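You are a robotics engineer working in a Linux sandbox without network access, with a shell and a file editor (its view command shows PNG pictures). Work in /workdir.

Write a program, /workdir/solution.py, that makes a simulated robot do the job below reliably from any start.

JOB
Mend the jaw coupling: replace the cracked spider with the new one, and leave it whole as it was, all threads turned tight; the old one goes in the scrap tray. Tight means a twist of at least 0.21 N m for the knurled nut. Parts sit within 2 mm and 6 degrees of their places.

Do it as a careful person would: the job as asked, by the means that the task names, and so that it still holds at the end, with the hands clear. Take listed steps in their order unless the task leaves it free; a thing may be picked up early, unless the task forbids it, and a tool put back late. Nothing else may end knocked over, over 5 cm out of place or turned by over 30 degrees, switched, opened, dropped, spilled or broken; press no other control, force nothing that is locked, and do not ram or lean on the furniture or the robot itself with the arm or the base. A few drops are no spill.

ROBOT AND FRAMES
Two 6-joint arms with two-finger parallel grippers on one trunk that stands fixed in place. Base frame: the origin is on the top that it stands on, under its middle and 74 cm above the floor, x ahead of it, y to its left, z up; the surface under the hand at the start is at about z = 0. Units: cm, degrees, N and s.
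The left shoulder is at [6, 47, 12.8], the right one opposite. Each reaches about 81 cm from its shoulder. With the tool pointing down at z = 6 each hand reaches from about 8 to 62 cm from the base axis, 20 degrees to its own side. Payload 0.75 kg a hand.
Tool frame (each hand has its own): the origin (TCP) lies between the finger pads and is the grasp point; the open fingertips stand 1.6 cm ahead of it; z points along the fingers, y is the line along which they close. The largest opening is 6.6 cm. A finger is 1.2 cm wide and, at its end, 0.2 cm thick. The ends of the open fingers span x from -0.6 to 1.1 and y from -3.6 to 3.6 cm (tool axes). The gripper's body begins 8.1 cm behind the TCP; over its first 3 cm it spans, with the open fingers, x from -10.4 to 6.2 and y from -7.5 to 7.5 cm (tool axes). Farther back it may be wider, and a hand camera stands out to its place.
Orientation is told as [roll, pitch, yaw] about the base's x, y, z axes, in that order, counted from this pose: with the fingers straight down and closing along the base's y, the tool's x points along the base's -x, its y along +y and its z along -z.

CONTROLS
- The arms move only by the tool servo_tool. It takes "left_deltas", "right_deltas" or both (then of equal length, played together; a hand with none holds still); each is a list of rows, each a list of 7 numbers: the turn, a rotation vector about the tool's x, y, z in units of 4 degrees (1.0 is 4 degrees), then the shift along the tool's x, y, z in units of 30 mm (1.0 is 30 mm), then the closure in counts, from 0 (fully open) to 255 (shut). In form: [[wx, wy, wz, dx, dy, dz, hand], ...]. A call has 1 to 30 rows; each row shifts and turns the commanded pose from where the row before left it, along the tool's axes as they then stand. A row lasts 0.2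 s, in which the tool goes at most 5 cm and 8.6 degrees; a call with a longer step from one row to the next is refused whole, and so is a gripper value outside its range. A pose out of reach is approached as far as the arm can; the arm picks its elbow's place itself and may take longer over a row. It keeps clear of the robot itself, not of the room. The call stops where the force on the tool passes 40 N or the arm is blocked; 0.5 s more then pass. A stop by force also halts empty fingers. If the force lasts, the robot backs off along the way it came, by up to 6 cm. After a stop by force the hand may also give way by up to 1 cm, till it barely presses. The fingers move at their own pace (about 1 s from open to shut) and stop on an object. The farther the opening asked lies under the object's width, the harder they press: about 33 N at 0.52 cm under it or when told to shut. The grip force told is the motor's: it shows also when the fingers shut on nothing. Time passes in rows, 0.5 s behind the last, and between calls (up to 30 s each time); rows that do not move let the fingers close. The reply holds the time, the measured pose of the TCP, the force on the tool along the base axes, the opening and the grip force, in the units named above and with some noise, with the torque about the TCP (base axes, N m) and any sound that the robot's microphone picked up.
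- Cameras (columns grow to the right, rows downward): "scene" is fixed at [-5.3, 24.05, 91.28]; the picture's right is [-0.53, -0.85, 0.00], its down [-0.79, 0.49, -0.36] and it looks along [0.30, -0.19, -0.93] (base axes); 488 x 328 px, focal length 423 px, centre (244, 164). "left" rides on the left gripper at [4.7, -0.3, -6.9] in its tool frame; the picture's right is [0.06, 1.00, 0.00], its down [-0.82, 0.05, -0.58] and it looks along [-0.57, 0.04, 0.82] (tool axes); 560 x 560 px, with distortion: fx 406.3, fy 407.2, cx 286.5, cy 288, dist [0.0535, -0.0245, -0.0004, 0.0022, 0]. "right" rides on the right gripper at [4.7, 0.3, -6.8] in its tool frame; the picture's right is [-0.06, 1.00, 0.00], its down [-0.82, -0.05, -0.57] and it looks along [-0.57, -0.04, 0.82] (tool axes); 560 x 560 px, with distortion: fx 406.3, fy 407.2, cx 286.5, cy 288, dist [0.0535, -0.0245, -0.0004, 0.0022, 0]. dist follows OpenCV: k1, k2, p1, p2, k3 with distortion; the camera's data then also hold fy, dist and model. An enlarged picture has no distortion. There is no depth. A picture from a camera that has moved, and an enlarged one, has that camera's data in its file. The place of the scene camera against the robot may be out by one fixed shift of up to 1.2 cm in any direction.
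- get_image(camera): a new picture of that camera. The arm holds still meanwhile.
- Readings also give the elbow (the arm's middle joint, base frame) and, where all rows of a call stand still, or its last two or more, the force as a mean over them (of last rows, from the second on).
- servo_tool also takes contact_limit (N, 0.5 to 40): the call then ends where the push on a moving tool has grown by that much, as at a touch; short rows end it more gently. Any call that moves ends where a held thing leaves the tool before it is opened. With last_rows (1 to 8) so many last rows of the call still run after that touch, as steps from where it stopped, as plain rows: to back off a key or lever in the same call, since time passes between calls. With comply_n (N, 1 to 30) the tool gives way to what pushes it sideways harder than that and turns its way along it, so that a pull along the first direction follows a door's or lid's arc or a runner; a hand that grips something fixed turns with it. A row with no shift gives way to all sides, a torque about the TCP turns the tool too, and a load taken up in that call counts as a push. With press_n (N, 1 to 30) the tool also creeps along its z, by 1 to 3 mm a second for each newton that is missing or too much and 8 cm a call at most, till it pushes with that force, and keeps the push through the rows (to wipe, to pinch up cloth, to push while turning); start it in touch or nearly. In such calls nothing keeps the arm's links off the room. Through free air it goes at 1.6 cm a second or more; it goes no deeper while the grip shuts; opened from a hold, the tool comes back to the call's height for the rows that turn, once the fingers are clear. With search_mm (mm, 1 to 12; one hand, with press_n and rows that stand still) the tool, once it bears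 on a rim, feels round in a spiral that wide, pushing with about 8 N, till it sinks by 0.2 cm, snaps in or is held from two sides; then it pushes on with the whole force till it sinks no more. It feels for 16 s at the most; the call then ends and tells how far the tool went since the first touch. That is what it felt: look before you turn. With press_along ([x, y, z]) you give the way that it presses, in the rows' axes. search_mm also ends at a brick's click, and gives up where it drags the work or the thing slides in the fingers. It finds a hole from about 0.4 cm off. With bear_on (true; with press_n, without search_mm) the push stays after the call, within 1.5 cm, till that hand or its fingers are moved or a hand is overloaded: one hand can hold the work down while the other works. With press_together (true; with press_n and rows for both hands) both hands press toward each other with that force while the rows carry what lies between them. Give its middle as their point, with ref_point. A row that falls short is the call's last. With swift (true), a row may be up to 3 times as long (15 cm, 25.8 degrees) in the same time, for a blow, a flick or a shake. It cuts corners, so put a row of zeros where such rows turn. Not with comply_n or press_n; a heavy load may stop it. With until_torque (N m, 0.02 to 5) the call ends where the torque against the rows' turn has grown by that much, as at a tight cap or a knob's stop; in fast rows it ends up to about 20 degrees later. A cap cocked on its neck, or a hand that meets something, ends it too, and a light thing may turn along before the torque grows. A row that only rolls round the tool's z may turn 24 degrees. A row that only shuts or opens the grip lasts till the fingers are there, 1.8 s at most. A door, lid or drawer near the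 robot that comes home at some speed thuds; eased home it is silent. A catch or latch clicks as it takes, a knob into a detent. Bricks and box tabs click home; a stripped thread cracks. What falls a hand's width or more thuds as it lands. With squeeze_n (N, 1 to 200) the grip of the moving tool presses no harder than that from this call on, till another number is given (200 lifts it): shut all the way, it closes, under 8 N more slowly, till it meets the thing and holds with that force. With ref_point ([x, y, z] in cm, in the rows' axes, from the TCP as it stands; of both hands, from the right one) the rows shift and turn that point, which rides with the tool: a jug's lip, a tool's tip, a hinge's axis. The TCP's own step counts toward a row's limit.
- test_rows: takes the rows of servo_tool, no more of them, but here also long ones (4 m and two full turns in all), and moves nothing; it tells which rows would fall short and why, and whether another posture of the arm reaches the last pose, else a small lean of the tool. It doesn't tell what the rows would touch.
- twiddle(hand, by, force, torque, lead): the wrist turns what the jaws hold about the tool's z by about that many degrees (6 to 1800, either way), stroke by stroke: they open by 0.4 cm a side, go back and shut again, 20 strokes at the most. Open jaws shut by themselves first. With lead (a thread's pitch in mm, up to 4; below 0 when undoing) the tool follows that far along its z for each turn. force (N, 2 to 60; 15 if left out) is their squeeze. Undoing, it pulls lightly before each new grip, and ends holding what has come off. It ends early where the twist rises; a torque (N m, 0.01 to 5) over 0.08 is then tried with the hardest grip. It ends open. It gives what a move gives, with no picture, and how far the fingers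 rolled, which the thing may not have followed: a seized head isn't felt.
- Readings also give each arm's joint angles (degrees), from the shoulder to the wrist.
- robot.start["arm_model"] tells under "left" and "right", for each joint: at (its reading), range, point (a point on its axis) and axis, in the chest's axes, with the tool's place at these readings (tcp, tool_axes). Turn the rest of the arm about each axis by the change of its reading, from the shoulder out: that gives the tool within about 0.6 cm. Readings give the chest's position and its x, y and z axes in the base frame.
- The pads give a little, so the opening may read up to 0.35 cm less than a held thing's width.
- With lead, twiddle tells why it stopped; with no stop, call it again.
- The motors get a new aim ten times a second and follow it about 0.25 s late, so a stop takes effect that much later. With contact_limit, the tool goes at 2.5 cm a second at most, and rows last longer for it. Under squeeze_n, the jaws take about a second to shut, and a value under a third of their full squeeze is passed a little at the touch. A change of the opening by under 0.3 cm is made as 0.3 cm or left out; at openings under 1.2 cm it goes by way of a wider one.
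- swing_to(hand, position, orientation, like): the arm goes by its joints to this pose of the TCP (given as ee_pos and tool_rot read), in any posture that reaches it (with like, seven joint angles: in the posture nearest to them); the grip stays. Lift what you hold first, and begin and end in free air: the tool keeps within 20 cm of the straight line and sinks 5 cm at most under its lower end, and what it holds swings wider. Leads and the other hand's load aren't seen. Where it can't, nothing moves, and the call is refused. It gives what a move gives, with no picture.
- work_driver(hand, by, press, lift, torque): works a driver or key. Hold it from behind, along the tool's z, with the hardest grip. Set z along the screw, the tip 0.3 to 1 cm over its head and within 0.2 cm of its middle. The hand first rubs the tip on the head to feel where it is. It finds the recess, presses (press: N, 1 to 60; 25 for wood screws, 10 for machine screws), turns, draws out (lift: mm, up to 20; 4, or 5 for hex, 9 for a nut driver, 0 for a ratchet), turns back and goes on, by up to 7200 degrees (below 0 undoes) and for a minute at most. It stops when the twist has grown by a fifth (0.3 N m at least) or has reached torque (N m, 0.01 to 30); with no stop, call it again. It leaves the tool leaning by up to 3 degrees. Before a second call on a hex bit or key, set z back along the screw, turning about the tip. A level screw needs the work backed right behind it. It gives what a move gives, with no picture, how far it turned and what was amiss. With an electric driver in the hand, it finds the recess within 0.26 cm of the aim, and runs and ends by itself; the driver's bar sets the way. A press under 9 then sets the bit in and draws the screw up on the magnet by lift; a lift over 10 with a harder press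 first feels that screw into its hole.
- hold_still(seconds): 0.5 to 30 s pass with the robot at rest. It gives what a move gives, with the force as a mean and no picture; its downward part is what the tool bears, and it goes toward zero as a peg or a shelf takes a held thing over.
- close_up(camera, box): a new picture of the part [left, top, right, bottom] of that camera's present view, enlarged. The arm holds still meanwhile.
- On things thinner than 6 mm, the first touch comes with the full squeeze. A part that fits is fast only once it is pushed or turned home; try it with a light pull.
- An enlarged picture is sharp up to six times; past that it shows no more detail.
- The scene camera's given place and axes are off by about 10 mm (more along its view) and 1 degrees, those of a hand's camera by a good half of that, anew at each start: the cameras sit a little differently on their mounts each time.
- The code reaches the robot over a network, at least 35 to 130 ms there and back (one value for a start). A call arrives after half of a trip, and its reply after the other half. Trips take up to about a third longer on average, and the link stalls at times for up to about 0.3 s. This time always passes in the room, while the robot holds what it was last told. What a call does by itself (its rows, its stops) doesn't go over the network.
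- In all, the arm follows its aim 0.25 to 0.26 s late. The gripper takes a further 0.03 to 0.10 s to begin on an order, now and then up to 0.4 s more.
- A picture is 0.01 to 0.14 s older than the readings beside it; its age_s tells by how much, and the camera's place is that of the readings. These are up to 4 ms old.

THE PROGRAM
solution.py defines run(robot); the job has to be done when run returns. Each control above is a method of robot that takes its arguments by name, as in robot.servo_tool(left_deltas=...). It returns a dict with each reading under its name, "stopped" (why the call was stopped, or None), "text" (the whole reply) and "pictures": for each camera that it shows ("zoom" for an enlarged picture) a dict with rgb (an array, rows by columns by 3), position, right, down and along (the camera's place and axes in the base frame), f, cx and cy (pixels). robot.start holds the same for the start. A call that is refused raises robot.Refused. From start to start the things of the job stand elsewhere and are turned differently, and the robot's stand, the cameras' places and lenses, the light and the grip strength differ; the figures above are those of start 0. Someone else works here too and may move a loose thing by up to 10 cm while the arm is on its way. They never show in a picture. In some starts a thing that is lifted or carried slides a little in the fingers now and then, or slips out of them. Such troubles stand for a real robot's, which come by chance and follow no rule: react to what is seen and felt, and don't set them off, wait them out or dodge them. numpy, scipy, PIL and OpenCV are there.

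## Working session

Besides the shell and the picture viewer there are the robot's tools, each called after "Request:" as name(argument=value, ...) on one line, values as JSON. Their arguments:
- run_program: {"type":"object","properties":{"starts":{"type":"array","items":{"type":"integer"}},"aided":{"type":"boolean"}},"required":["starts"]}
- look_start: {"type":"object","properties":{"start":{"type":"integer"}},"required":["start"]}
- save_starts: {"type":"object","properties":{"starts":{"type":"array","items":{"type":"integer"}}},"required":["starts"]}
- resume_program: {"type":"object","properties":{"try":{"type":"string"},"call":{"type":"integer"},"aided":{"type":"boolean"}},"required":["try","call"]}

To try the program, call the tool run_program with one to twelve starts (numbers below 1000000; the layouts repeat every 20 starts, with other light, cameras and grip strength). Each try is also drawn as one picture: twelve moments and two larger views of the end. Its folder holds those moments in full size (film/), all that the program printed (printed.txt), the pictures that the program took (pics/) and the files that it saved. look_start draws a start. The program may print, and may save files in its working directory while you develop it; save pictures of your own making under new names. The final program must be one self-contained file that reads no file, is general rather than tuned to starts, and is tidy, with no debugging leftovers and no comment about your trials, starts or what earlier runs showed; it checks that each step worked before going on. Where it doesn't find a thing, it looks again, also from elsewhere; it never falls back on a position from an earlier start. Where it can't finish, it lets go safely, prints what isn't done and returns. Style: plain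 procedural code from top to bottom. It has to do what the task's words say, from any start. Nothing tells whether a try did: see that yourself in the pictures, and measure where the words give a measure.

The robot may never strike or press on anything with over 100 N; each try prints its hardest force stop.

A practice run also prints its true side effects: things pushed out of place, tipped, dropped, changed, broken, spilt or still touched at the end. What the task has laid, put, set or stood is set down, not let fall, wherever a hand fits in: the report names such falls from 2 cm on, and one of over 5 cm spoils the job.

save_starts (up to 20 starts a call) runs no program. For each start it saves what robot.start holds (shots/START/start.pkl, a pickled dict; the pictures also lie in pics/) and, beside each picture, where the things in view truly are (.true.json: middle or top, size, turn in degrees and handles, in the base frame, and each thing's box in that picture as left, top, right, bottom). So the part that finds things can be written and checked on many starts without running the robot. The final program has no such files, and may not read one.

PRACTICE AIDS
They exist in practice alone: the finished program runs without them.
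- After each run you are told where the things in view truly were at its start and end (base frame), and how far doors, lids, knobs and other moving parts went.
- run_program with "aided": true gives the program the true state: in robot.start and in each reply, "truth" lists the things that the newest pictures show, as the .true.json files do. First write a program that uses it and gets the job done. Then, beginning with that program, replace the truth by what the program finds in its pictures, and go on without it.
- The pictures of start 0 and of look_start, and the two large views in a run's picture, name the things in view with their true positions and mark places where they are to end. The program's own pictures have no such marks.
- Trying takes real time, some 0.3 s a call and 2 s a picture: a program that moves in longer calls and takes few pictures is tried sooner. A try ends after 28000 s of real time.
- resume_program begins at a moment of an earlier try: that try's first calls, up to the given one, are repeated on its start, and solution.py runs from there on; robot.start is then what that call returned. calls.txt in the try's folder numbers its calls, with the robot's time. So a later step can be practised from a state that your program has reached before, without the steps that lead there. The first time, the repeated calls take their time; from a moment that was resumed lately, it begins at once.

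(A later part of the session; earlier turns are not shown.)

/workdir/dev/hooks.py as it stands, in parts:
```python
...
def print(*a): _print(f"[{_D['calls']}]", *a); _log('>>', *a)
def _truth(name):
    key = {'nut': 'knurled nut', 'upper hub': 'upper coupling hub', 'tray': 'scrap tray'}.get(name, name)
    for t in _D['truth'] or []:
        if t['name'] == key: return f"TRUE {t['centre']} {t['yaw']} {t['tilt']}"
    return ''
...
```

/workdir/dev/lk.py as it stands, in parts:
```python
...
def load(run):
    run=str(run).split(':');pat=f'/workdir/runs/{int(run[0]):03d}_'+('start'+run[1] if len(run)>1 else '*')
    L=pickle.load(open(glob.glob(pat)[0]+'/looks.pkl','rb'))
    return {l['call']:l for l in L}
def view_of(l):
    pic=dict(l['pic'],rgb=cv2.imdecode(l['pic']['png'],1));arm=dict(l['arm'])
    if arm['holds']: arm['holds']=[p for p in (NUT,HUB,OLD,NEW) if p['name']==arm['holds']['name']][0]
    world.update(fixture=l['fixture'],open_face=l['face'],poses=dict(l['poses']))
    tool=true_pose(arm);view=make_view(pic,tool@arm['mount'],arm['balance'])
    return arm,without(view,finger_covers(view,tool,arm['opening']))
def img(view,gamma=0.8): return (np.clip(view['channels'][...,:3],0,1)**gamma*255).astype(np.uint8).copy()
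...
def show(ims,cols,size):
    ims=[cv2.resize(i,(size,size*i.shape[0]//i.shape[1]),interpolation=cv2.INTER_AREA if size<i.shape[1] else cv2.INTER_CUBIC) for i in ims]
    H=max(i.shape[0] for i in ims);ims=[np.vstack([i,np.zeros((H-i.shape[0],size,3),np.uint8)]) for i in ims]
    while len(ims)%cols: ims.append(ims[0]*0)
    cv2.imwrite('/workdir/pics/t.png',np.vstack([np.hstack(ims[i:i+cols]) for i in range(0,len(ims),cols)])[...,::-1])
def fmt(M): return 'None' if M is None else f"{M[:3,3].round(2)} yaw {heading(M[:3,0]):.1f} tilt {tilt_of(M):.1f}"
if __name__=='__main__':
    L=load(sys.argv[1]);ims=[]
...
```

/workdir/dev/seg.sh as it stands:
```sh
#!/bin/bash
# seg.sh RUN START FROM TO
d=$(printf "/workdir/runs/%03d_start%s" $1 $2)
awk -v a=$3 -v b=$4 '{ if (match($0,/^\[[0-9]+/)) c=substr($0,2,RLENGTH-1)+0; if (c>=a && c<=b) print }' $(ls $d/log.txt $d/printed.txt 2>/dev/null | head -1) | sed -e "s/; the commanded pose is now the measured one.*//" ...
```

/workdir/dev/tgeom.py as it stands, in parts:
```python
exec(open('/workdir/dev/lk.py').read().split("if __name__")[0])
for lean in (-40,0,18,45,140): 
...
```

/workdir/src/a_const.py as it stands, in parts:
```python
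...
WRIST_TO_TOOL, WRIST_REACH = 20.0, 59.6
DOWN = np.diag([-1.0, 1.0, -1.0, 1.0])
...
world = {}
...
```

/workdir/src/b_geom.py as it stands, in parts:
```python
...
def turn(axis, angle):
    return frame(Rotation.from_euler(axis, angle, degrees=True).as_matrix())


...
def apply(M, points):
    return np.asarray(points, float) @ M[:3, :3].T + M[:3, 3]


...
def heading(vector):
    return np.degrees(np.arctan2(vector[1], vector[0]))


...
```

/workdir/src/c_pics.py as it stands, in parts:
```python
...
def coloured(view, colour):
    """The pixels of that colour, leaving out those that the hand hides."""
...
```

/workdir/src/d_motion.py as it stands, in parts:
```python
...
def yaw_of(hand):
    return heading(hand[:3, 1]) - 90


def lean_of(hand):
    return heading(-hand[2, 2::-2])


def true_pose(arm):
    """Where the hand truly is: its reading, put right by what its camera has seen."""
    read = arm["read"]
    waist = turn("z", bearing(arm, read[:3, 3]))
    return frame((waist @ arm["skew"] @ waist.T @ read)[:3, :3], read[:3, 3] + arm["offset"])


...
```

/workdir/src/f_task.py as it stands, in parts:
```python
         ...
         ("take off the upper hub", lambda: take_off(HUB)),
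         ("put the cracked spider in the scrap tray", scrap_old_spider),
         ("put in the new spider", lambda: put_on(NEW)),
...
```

```bash
cd /workdir && for s in 3 9 10; do echo == $s; cat runs/022_start$s/printed.txt | cut -c1-220; done; dev/seg.sh 22 9 449 549 200 | grep -v "settle"
```

```text
== 3
[273] new spider [24.2, -14.6, 0.8] 0 -> tilt 0 rounds 0  from call 267
[310] new spider [28.4, -15.0, 0.8] 0 -> tilt 0 rounds 0  from call 307
[390] FAILED new spider ([23.6, 5.8, 1.8], 180) the new spider is nowhere to be seen from call 337
[543] FAILED upper hub ([31.1, 20.6, 3.1], 90) the upper hub is nowhere to be seen from call 467
== 9
[194] nut [10.9, -8.3, 0.6] 0 -> tilt 0 rounds 0  from call 187
[291] nut [10.8, -0.3, 0.6] 180 -> tilt 0 rounds 3  flip from call 218
[354] nut [17.2, -13.2, 0.6] 0 -> tilt 0 rounds 1  from call 314
[384] LOST new spider
[549] FAILED upper hub ([16.3, 8.2, 2.7], 90) the upper hub is nowhere to be seen from call 449
== 10
[135] Trying again: the nut slipped out of the fingers.
[303] FAILED nut ([21.6, 11.1, 1.6], 180)  M M M M M M M M from call 218
[340] new spider [14.0, 9.4, 0.8] 180 -> tilt 180 rounds 0  from call 332
[370] new spider [5.7, 6.2, 0.8] 180 -> tilt 180 rounds 0  from call 364
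[574] FAILED upper hub ([2.9, 13.1, 2.5], 54)  M Mthe upper hub is nowhere to be seen from call 458
[449 585s] DROP upper hub {'name': 'upper coupling hub', 'centre': [16.3, 8.2, 2.7], 'size': [5.3, 5.3, 3.4], 'yaw': 156.0, 'tilt': 90, 'foot_top_z': [0.0, 5.4]}
[449 585s] hover_over upper hub
[452 590s]  match_shape -> [16.9  -6.22  2.67] yaw -86.9 tilt 89.1 toward -177 q 0.77 floor 0.0
[452 590s]  match_shape -> [28.88 -0.89  3.28] yaw 99.7 tilt 66.5 toward 26 q 0.37 floor 0.0
[452 590s]  see_part -> upper hub q 0.36/58 None TRUE [16.3, 8.2, 2.7] 156.0 90
[456 599s]  fit_fixture -> q 0.95/1 [23.69 -4.71 12.62] yaw 1.0 tilt 0.1
[456 599s]  match_shape -> [39.2  -7.    3.35] yaw 27.0 tilt 62.0 toward -48 q 0.49 floor 0.0
[456 599s]  match_shape -> [41.19  4.6   2.65] yaw 34.2 tilt 89.9 toward -56 q 0.27 floor 0.0
[456 599s]  match_shape -> [25.7  -7.07 12.66] yaw 37.3 tilt 68.9 toward 1 q 0.38 floor 8.9
[456 599s]  see_part -> upper hub q 0.42/84 None TRUE [16.3, 8.2, 2.7] 156.0 90
[462 611s]  see_part -> upper hub q 0.00/2 None TRUE [16.3, 8.2, 2.7] 156.0 90
[465 616s]  see_part -> upper hub q 0.54/30 None TRUE [16.3, 8.2, 2.7] 156.0 90
[470 624s]  see_part -> upper hub q 0.20/2 None TRUE [16.3, 8.2, 2.7] 156.0 90
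[485 650s]  match_shape -> [16.62 10.25  2.78] yaw 153.2 tilt 85.9 toward 70 q 0.78 floor 0.0
[485 650s]  see_part -> upper hub q 0.35/30 [16.62 10.25  2.78] yaw 153.2 tilt 85.9 TRUE [16.3, 8.2, 2.7] 156.0 90
[490 664s]  match_shape -> [16.17  8.78  2.13] yaw -157.0 tilt 126.5 toward 67 q 0.63 floor 0.0
[490 664s]  match_shape -> [17.88  0.51  2.79] yaw -91.6 tilt 86.7 toward 178 q 0.66 floor 0.0
[490 664s]  see_part -> upper hub q 0.43/56 None TRUE [16.3, 8.2, 2.7] 156.0 90
[495 677s]  match_shape -> [16.86 -6.22  2.63] yaw -86.1 tilt 90.5 toward -176 q 0.76 floor 0.0
[495 677s]  match_shape -> [28.26 -1.11  3.42] yaw 80.8 tilt 57.8 toward 8 q 0.43 floor 0.0
[495 677s]  see_part -> upper hub q 0.34/58 None TRUE [16.3, 8.2, 2.7] 156.0 90
[503 694s]  match_shape -> [42.65  2.31  1.89] yaw 111.1 tilt 134.6 toward -0 q 0.85 floor 0.0
[503 694s]  see_part -> upper hub q 0.09/2 [42.65  2.31  1.89] yaw 111.1 tilt 134.6 TRUE [16.3, 8.2, 2.7] 156.0 90
[507 700s]  see_part -> upper hub  None TRUE [16.3, 8.2, 2.7] 156.0 90
[512 712s]  match_shape -> [39.29 -4.33  3.99] yaw 29.5 tilt 60.1 toward 29 q 0.52 floor 0.0
[512 712s]  see_part -> upper hub q 0.35/30 None TRUE [16.3, 8.2, 2.7] 156.0 90
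[518 722s]  match_shape -> [17.04 10.48  3.46] yaw 125.3 tilt 72.0 toward 60 q 0.74 floor 0.0
[518 722s]  see_part -> upper hub q 0.34/30 None TRUE [16.3, 8.2, 2.7] 156.0 90
[526 736s]  match_shape -> [38.27 -0.49  1.76] yaw 11.6 tilt 138.4 toward -159 q 0.29 floor 0.0
[526 736s]  match_shape -> [30.34 -6.09  3.14] yaw 18.7 tilt 81.7 toward -15 q 0.49 floor 0.0
[526 736s]  see_part -> upper hub q 0.47/58 None TRUE [16.3, 8.2, 2.7] 156.0 90
[535 759s]  see_part -> upper hub q 1.00/58 [37.02 52.94  3.67] yaw 7.1 tilt 6.1 TRUE [16.3, 8.2, 2.7] 156.0 90
[540 769s]  see_part -> upper hub q 0.00/2 None TRUE [16.3, 8.2, 2.7] 156.0 90
[546 779s]  see_part -> upper hub q 0.00/16 None TRUE [16.3, 8.2, 2.7] 156.0 90
[549 786s] >> FAILED upper hub ([16.3, 8.2, 2.7], 90) the upper hub is nowhere to be seen from call 449
[549 786s] end; cpu 40
```

```bash
cd /workdir && sed -i 's/    world.update(fixture=l/    world.setdefault("arms",[dict(shoulder=np.array([6,s*47,12.8])) for s in (-1,1)])\n    world.update(fixture=l/' dev/lk.py && python - <<'E'
exec(open('dev/lk.py').read().split("if __name__")[0])
L=load('22:9');ims=[]
for c in (452,485,490,518):
    arm,v=view_of(L[c]);im=img(v);cv2.putText(im,str(c),(5,25),0,0.9,(255,0,255),2);ims.append(im)
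for c in (452,485,490,518):
    arm,v=view_of(L[c]);ims.append(np.dstack([coloured(v,'steel')*255]*3))
show(ims,4,350)
E
```

```text
(no output)
```

View /workdir/pics/t.png

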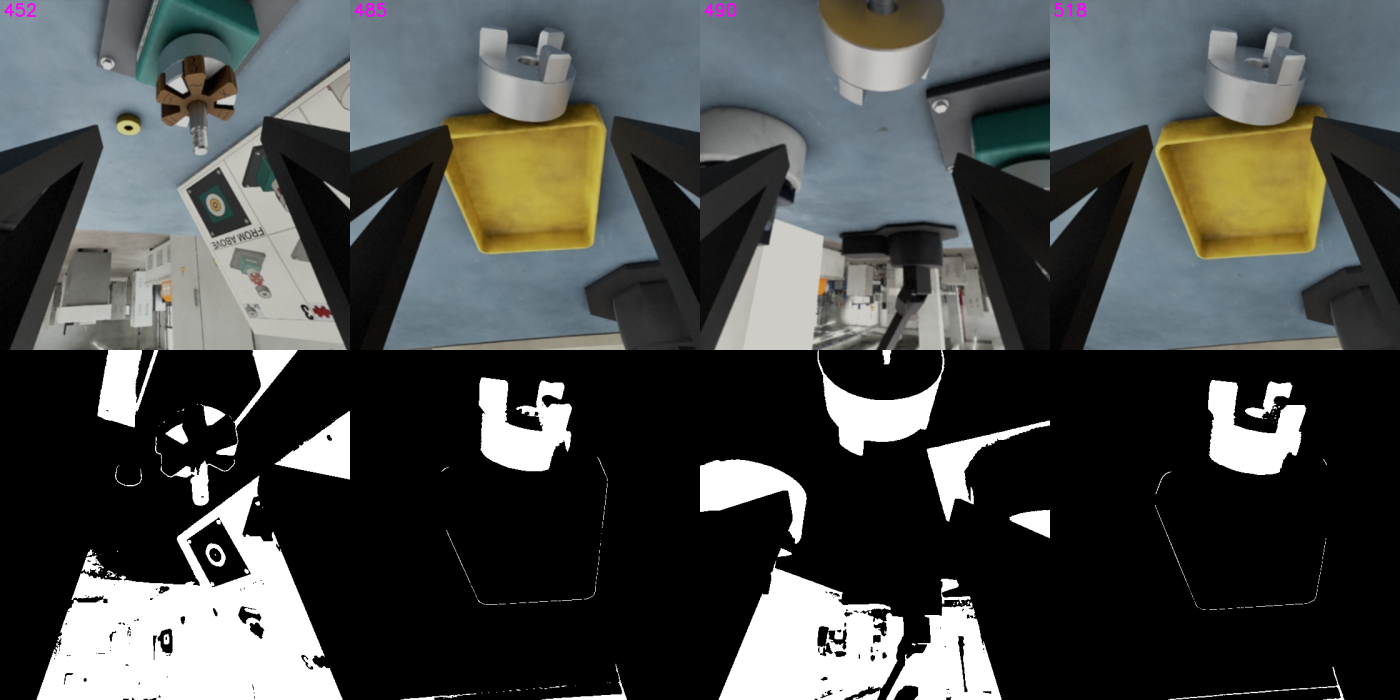

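```bash
cd /workdir && python - <<'E'
exec(open('dev/lk.py').read().split("if __name__")[0])
ims=[]
for r,cs in (('22:3',(340,346,350,371)),('22:10',(221,225,235,250))):
    L=load(r)
    for c in cs:
        arm,v=view_of(L[c]);im=img(v);cv2.putText(im,r+' '+str(c),(5,25),0,0.9,(255,0,255),2);ims.append(im)
        print(r,c,arm['side'],fmt(L[c]['guess']),'hand',true_pose(arm)[:3,3].round(1),round(yaw_of(true_pose(arm))),round(lean_of(true_pose(arm))), world['fixture'][:2,3].round(1))
show(ims,4,350)
E
```

```text
22:3 340 left [18.03 -3.17  2.5 ] yaw 153.7 tilt 0.0 hand [18.3 -3.6 10.1] -57 6 [29.4  0.6]
22:3 346 left [28.48  5.68  1.5 ] yaw 153.7 tilt 0.0 hand [28.5  5.6 15.7] -57 30 [29.4  0.6]
22:3 350 left [29.48 17.02  6.  ] yaw 153.7 tilt 0.0 hand [29.5 17.  13.1] -57 5 [29.4  0.6]
22:3 371 left [23.95  6.85  1.5 ] yaw 153.7 tilt 0.0 hand [23.8  6.6 15.9] -57 30 [29.4  0.6]
22:10 221 left [18.82 11.63  2.2 ] yaw 17.1 tilt 0.0 hand [18.7 11.4 10.4] -101 31 [23.5  3.7]
22:10 225 left [21.78 10.67  2.33] yaw 17.1 tilt 2.1 hand [21.9 10.5 16.1] -82 30 [23.5  3.7]
22:10 235 left [22.25 11.21  1.2 ] yaw 17.1 tilt 0.0 hand [22.2 10.6 16.6] -81 1 [23.5  3.7]
22:10 250 left [21.14  9.8   2.22] yaw 17.1 tilt 1.0 hand [21.2  9.8  3. ] -82 0 [23.5  3.7]
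```

View /workdir/pics/t.png

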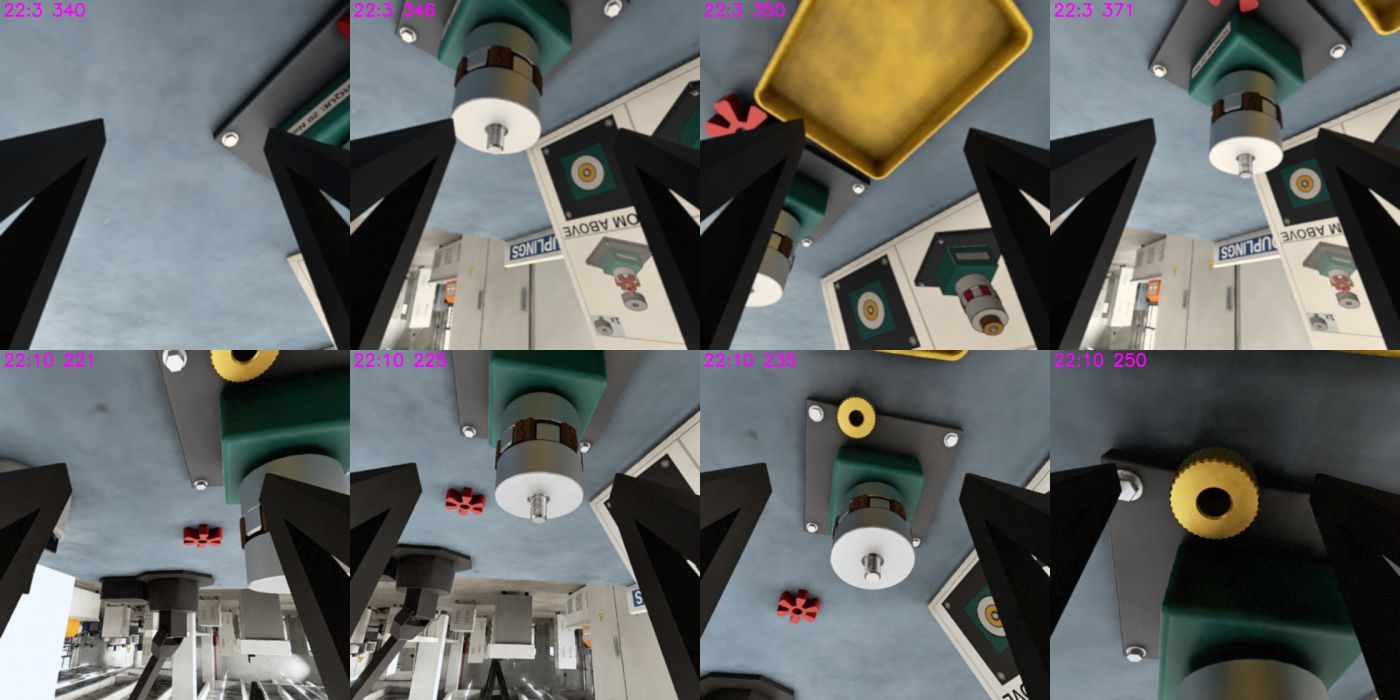

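```bash
cd /workdir && python - <<'E'
exec(open('dev/lk.py').read().split("if __name__")[0])
ims=[]
for r,cs in (('22:9',(535,503)),):
    L=load(r)
    for c in cs:
        arm,v=view_of(L[c]);im=img(v);cv2.putText(im,r+' '+str(c),(5,25),0,0.9,(255,0,255),2);ims.append(im)
im=cv2.imread('shots/9/pics/'+sorted(f for f in __import__('os').listdir('shots/9/pics') if f.endswith('scene.png'))[0])[...,::-1];ims.append(im)
show(ims,3,480)
import json
for s in range(20):
    f=glob.glob(f'shots/{s}/pics/*scene*.true.json')[0];t=json.load(open(f))
    t=t if isinstance(t,list) else t.get('things',t)
    print(s,[(x['name'],x.get('centre',x.get('top'))) for x in t if x['name'] not in ('knurled nut','cracked spider','upper coupling hub') and 'hub' not in x['name']])
E
```

```text
0 [('new spider', [21.5, -6.6, 0.8]), ('scrap', [25.7, 23.2, 0.4]), ('scrap tray', [25.7, 23.2, 1.5]), ('leaflet', [53.0, 9.4, 13.3])]
1 [('new spider', [19.8, -20.6, 0.8]), ('scrap', [30.7, 17.1, 0.4]), ('scrap tray', [30.7, 17.1, 1.5]), ('leaflet', [57.0, -5.9, 13.3])]
2 [('new spider', [25.8, -16.7, 0.8]), ('scrap', [41.2, 16.7, 0.4]), ('leaflet', [59.6, -16.1, 13.3]), ('scrap tray', [41.2, 16.7, 1.5])]
3 [('new spider', [20.4, -11.6, 0.8]), ('scrap', [29.2, 16.4, 0.4]), ('scrap tray', [29.2, 16.4, 1.5]), ('leaflet', [53.9, 5.5, 13.3])]
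4 [('new spider', [22.8, -13.6, 0.8]), ('scrap', [23.3, 24.4, 0.4]), ('leaflet', [47.6, -3.9, 13.3]), ('scrap tray', [23.3, 24.4, 1.5])]
5 [('new spider', [46.4, -29.9, 0.8]), ('scrap', [25.8, 18.9, 0.4]), ('scrap tray', [25.8, 18.9, 1.5]), ('leaflet', [57.9, 4.9, 13.3])]
6 [('new spider', [15.5, -22.0, 0.8]), ('scrap', [27.8, 8.1, 0.4]), ('leaflet', [55.4, -2.2, 13.3]), ('scrap tray', [27.8, 8.1, 1.5])]
7 [('new spider', [26.0, -16.6, 0.8]), ('scrap', [24.4, 17.9, 0.4]), ('scrap tray', [24.4, 17.9, 1.5]), ('leaflet', [59.5, -7.9, 13.3])]
8 [('new spider', [34.7, -14.5, 0.8]), ('scrap', [35.4, 27.8, 0.4]), ('scrap tray', [35.4, 27.8, 1.5]), ('leaflet', [62.5, 11.2, 13.3])]
9 [('new spider', [18.2, -28.1, 0.8]), ('scrap', [19.0, 18.8, 0.4]), ('leaflet', [48.1, -16.1, 13.3]), ('scrap tray', [19.0, 18.8, 1.5])]
10 [('new spider', [17.0, -14.8, 0.8]), ('scrap', [21.7, 22.9, 0.4]), ('leaflet', [48.2, 6.7, 13.3]), ('scrap tray', [21.7, 22.9, 1.5])]
11 [('new spider', [23.1, -21.0, 0.8]), ('scrap', [23.6, 5.3, 0.4]), ('scrap tray', [23.6, 5.3, 1.5]), ('leaflet', [60.0, -20.1, 13.3])]
12 [('new spider', [39.6, -23.2, 0.8]), ('scrap', [28.2, 21.2, 0.4]), ('scrap tray', [28.2, 21.2, 1.5]), ('leaflet', [51.3, 4.8, 13.3])]
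13 [('new spider', [37.6, -21.3, 0.8]), ('scrap', [31.8, 11.8, 0.4]), ('scrap tray', [31.8, 11.8, 1.5]), ('leaflet', [55.0, -6.7, 13.3])]
14 [('new spider', [34.0, -18.9, 0.8]), ('scrap', [33.9, 21.1, 0.4]), ('scrap tray', [33.9, 21.1, 1.5]), ('leaflet', [52.8, -13.6, 13.3])]
15 [('new spider', [33.3, -20.7, 0.8]), ('scrap', [27.3, 22.7, 0.4]), ('scrap tray', [27.3, 22.7, 1.5]), ('leaflet', [64.6, 0.4, 13.3])]
16 [('new spider', [20.0, -16.0, 0.8]), ('scrap', [14.4, 16.5, 0.4]), ('scrap tray', [14.4, 16.5, 1.5]), ('leaflet', [57.0, -1.5, 13.3])]
17 [('new spider', [18.0, -16.2, 0.8]), ('scrap', [18.8, 15.6, 0.4]), ('scrap tray', [18.8, 15.6, 1.5]), ('leaflet', [52.6, 0.0, 13.3])]
18 [('new spider', [34.1, -17.7, 0.8]), ('scrap', [21.4, 17.7, 0.4]), ('scrap tray', [21.4, 17.7, 1.5]), ('leaflet', [58.9, -2.0, 13.3])]
19 [('new spider', [29.4, -22.2, 0.8]), ('scrap', [24.7, 26.6, 0.4]), ('scrap tray', [24.7, 26.6, 1.5]), ('leaflet', [51.7, 11.0, 13.3])]
```

View /workdir/pics/t.png

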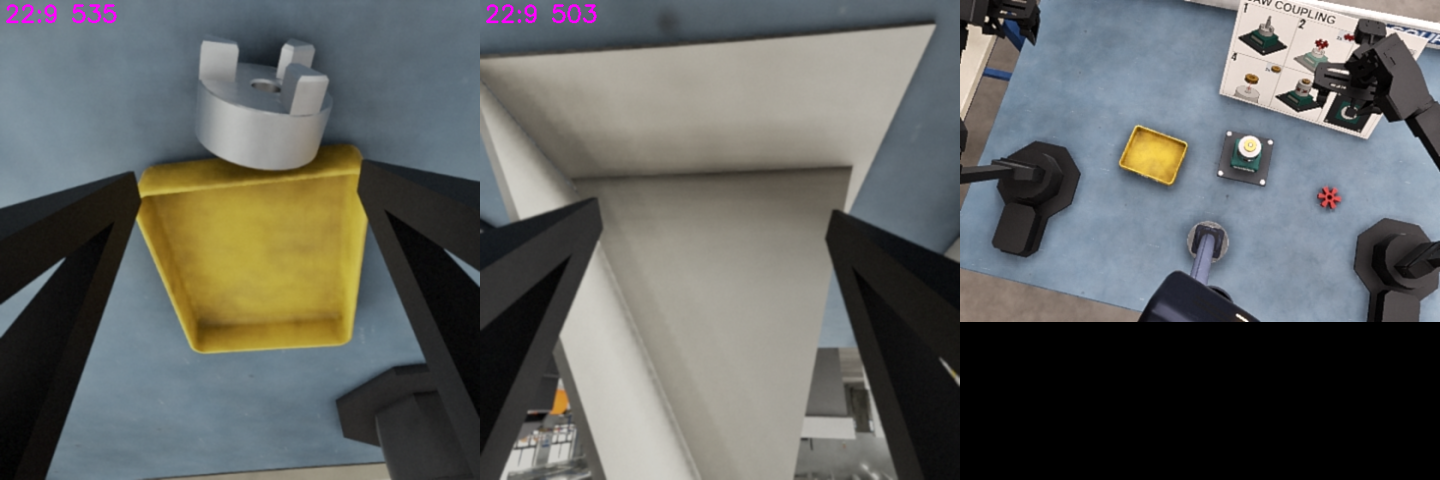

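```bash
cd /workdir && grep -c "out of reach" runs/019_*/printed.txt runs/019_*/log.txt runs/018_*/printed.txt 2>/dev/null | tr '\n' ' '; grep -h "out of reach" runs/01[89]_*/printed.txt | cut -c1-200 | head; python - <<'E'
exec(open('dev/lk.py').read().split("if __name__")[0])
def wrist_angles(arm, hand):
    wrist = apply(hand, [0, 0, -WRIST_TO_TOOL]) - arm["shoulder"]
    slope = np.arctan2(wrist[2], np.hypot(*wrist[:2])) - np.arccos(min(np.linalg.norm(wrist) / 60.6, 1))
    forearm = turn("z", heading(wrist)) @ turn("y", -np.degrees(slope))
    return Rotation.from_matrix((forearm.T @ hand @ DOWN @ turn("y", 90))[:3, :3]).as_euler("XYX", degrees=True)
for r in ('22:7','22:6'):
  L=load(r)
  for c in sorted(L)[::6]:
    a=L[c]['arm'];print(c,a['side'],a['joints'][4:],wrist_angles(a,a['read']).round(1),round(lean_of(a['read'])))
E
```

```text
runs/019_start20/printed.txt:0 runs/019_start22/printed.txt:0 runs/019_start23/printed.txt:0 runs/019_start24/printed.txt:0 runs/019_start25/printed.txt:0 runs/019_start28/printed.txt:0 runs/019_start29/printed.txt:0 runs/019_start33/printed.txt:0 runs/019_start34/printed.txt:0 runs/019_start35/printed.txt:0 runs/019_start36/printed.txt:0 runs/019_start39/printed.txt:1 runs/018_start1/printed.txt:0 runs/018_start10/printed.txt:1 runs/018_start11/printed.txt:0 runs/018_start12/printed.txt:0 runs/018_start18/printed.txt:0 runs/018_start2/printed.txt:0 runs/018_start3/printed.txt:0 runs/018_start4/printed.txt:0 runs/018_start5/printed.txt:0 runs/018_start6/printed.txt:0 runs/018_start7/printed.txt:0 runs/018_start9/printed.txt:0 [460 507s]  !! servo_tool None ["left hand out of reach, approached as far as the arm can: row 1 (row 1: the arm can't take that pose from this posture; short by 0.0 cm and 3.0 degrees)", 'stops so fa
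[507 584s]  !! servo_tool None ["left hand out of reach, approached as far as the arm can: row 1 (row 1: the arm can't take that pose from this posture; short by 0.0 cm and 3.0 degrees)"]
16 right [-1.2, 100.6, 77.7] [ -1.3 101.   77.9] 1
37 left [-2.8, 95.8, 59.5] [  2.7  96.2 -59.5] 4
89 right [-2.4, 90.5, 150.0] [ -2.4  90.8 150.3] 4
145 right [-3.1, 97.5, 1.6] [-3.  97.6  1.7] -4
202 right [-2.7, 69.9, 17.9] [-2.6 70.3 17.9] -2
237 right [-3.4, 73.1, -102.4] [  -3.2   73.5 -102.5] -2
272 right [-3.2, 67.8, -71.2] [ -3.   68.2 -71.4] -3
344 right [-106.4, 3.2, 106.5] [-87.    3.   87.1] 40
387 right [-175.6, -50.9, 155.4] [  4.5  51.6 -24.6] 4
442 right [-175.4, -87.0, 175.2] [ 4.7 87.5 -4.8] 1
503 right [-175.4, -76.0, 175.5] [ 4.7 76.5 -4.5] 4
557 right [-175.4, -66.3, 175.4] [ 4.7 66.9 -4.5] 12
598 right [-175.5, -78.8, 175.4] [ 4.6 79.3 -4.6] 11
621 left [-3.3, 95.9, 59.0] [  3.3  96.2 -59.2] 4
640 left [-3.5, 99.0, 42.6] [  3.5  99.3 -42.7] 4
16 right [-0.9, 86.0, 0.9] [-0.9 86.5  0.9] 0
39 right [-2.1, 84.9, 1.2] [-2.  85.2  1.2] 0
94 right [-1.6, 79.1, 150.3] [ -1.7  79.7 150.6] 1
136 right [-2.0, 81.5, 152.6] [ -2.1  82.  152.6] 1
185 right [-1.9, 63.0, 17.1] [-1.8 63.8 17. ] 1
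224 right [-2.3, 61.6, -19.6] [ -2.2  62.5 -19.8] -1
263 right [-1.8, 61.6, 8.1] [-1.7 62.5  8.2] -1
310 right [-2.0, 60.1, 17.5] [-2.1 60.8 17.7] 1
358 right [-2.3, 63.2, 2.0] [-2.2 64.   1.9] 0
429 right [46.9, 55.0, 72.3] [46.7 55.5 73.1] -38
493 right [-2.1, 63.6, 2.6] [-2.  64.6  2.6] -1
```

```bash
cd /workdir && cat dev/ed.py; cat dev/tsil.py; cp -r src dev/src_before_boxes
```

```text
def sub(p,pairs):
    p='/workdir/'+p;s=open(p).read()
    for a,b in pairs:
        assert s.count(a)>=1,(p,a)
        s=s.replace(a,b)
    open(p,'w').write(s)
def cut(p,a,b,new):
    p='/workdir/'+p;s=open(p).read();i=s.index(a);j=s.index(b,i) if b else len(s)
    open(p,'w').write(s[:i]+new+s[j:])
exec(open('/workdir/dev/drops.py').read().split("if __name__=='__main__':\n    D=")[0])
from scipy.optimize import minimize
HUB_JAW = [(1.25, -0.3, 0), (2.62, -0.62, 0), (2.62, 0.62, 0), (1.25, 0.3, 0)]
def convex_pieces(part):
    def prism(corners, top, foot):
        return np.vstack([np.add(corners, [0, 0, top]), np.add(corners, [0, 0, foot])])
    if part["legs"]:
        return [prism(apply(turn("z", angle), SPIDER_LEG + [(0, 0, 0)]), 0, -part["height"]) for angle in range(0, 360, 60)] + [prism(ring(1.15, 0, 12), 0, -part["height"])]
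    jaws = [prism(apply(turn("z", angle), HUB_JAW), -part["bore"], -part["height"]) for angle in (0, 120, 240)]
    return [prism(ring(part["radius"], 0, 16), 0, -part["bore"])] + jaws * (part is HUB)

def match_shape(view, part, place, floor, leanings):
    pieces = convex_pieces(part)
    points, cuts = np.vstack(pieces), np.cumsum([len(piece) for piece in pieces])[:-1]
    middle = np.array([0, 0, -part["height"] / 2])
    left, top, width, height = cv2.boundingRect(silhouette(view, shift(*place[:2], floor + 2 * part["radius"]), part["radius"] + 1.0, 2 * part["radius"]))
    pixels = np.stack(np.meshgrid(np.arange(width) + left, np.arange(height) + top), -1)
    patch, in_sight = sample(coloured(view, part["colour"]), pixels), 1 - sample(view["blind"], pixels, outside=1)
    count, labels = cv2.connectedComponents(cv2.morphologyEx(patch, cv2.MORPH_CLOSE, np.ones((5, 5), np.uint8)))
    sizes = np.bincount(labels.ravel(), minlength=2)[1:]
    patch = np.uint8(labels == 1 + sizes.argmax())
    def pose(v):
        M = frame(Rotation.from_euler("ZYZ", v[2:], degrees=True).as_matrix()) @ shift(*-middle)
        z = floor - apply(M, points)[:, 2].min()
        eye = view["camera"][:3, 3]
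        xy = eye[:2] + (place[:2] + v[:2] - eye[:2]) * (z - eye[2]) / (place[2] - eye[2])
        return shift(*xy, z) @ M
    def mismatch(v):
        drawn = np.zeros_like(patch)
        for piece in np.split(((project(view, apply(pose(v), points)) - [left, top]) * 8).astype(np.int32), cuts):
            cv2.fillConvexPoly(drawn, cv2.convexHull(piece), 1, shift=3)
        drawn &= in_sight
        return np.count_nonzero(drawn ^ patch) / max(np.count_nonzero(drawn | patch), 1)
    def refine(v, rounds):
        simplex = v + np.vstack([np.zeros(5), np.diag([0.3, 0.3, 15, 12, 12])])
        r = minimize(mismatch, v, method="Nelder-Mead", options=dict(initial_simplex=simplex, maxfev=rounds, xatol=0.5, fatol=1e-3))
        return r.fun, r.x
    tried = sorted((refine(np.r_[0, 0, leaning], 40) for leaning in leanings), key=lambda e: e[0])
    worst, v = min((refine(refine(v, 150)[1], 150) for _, v in tried[:5]), key=lambda e: e[0])
    return pose(v), 1 - worst, patch

if __name__=='__main__':
    part={'nut':NUT,'new':NEW,'hub':HUB}[sys.argv[1]];ims=[]
    for k,l,t in drops():
        if l['dropped']!=part['name'] or t is None: continue
        if part is NUT and t['tilt']!=90: continue
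        arm,v=view_of(l);t0=time.time()
        bs=blobs(v,part['colour'],part['radius'],part['radius']*1.6,part['radius']*1.6)
        bs=sorted(bs,key=lambda M:apart(M[:3,3],t['centre']))
        if not bs: print(k,'no blob');continue
        place=bs[0][:3,3]*[1,1,0.5]
        L=[(h,tl,s) for h in range(0,360,45) for tl in ((20,50,90) if part is not HUB else (20,90,160)) for s in ((0,30) if part['legs'] else (0,) if part is NUT else (0,40,80))]
        M,q,patch=match_shape(v,part,place,0.0,L)
        c=apply(M,[0,0,-part['height']/2])
        print(k,f"q {q:.2f} tilt {tilt_of(M):.0f} true {t['tilt']} head {heading(M[:3,2]):.0f} err {(c-t['centre']).round(1)} {time.time()-t0:.1f}s")
        im=img(v)
        for p in convex_pieces(part): cv2.polylines(im,[cv2.convexHull(project(v,apply(M,p)).round().astype(np.int32))],True,(0,255,0),1)
        ims.append(crop(v,c,part['radius']*1.6,130,k,im))
    show(ims,10,130)
```

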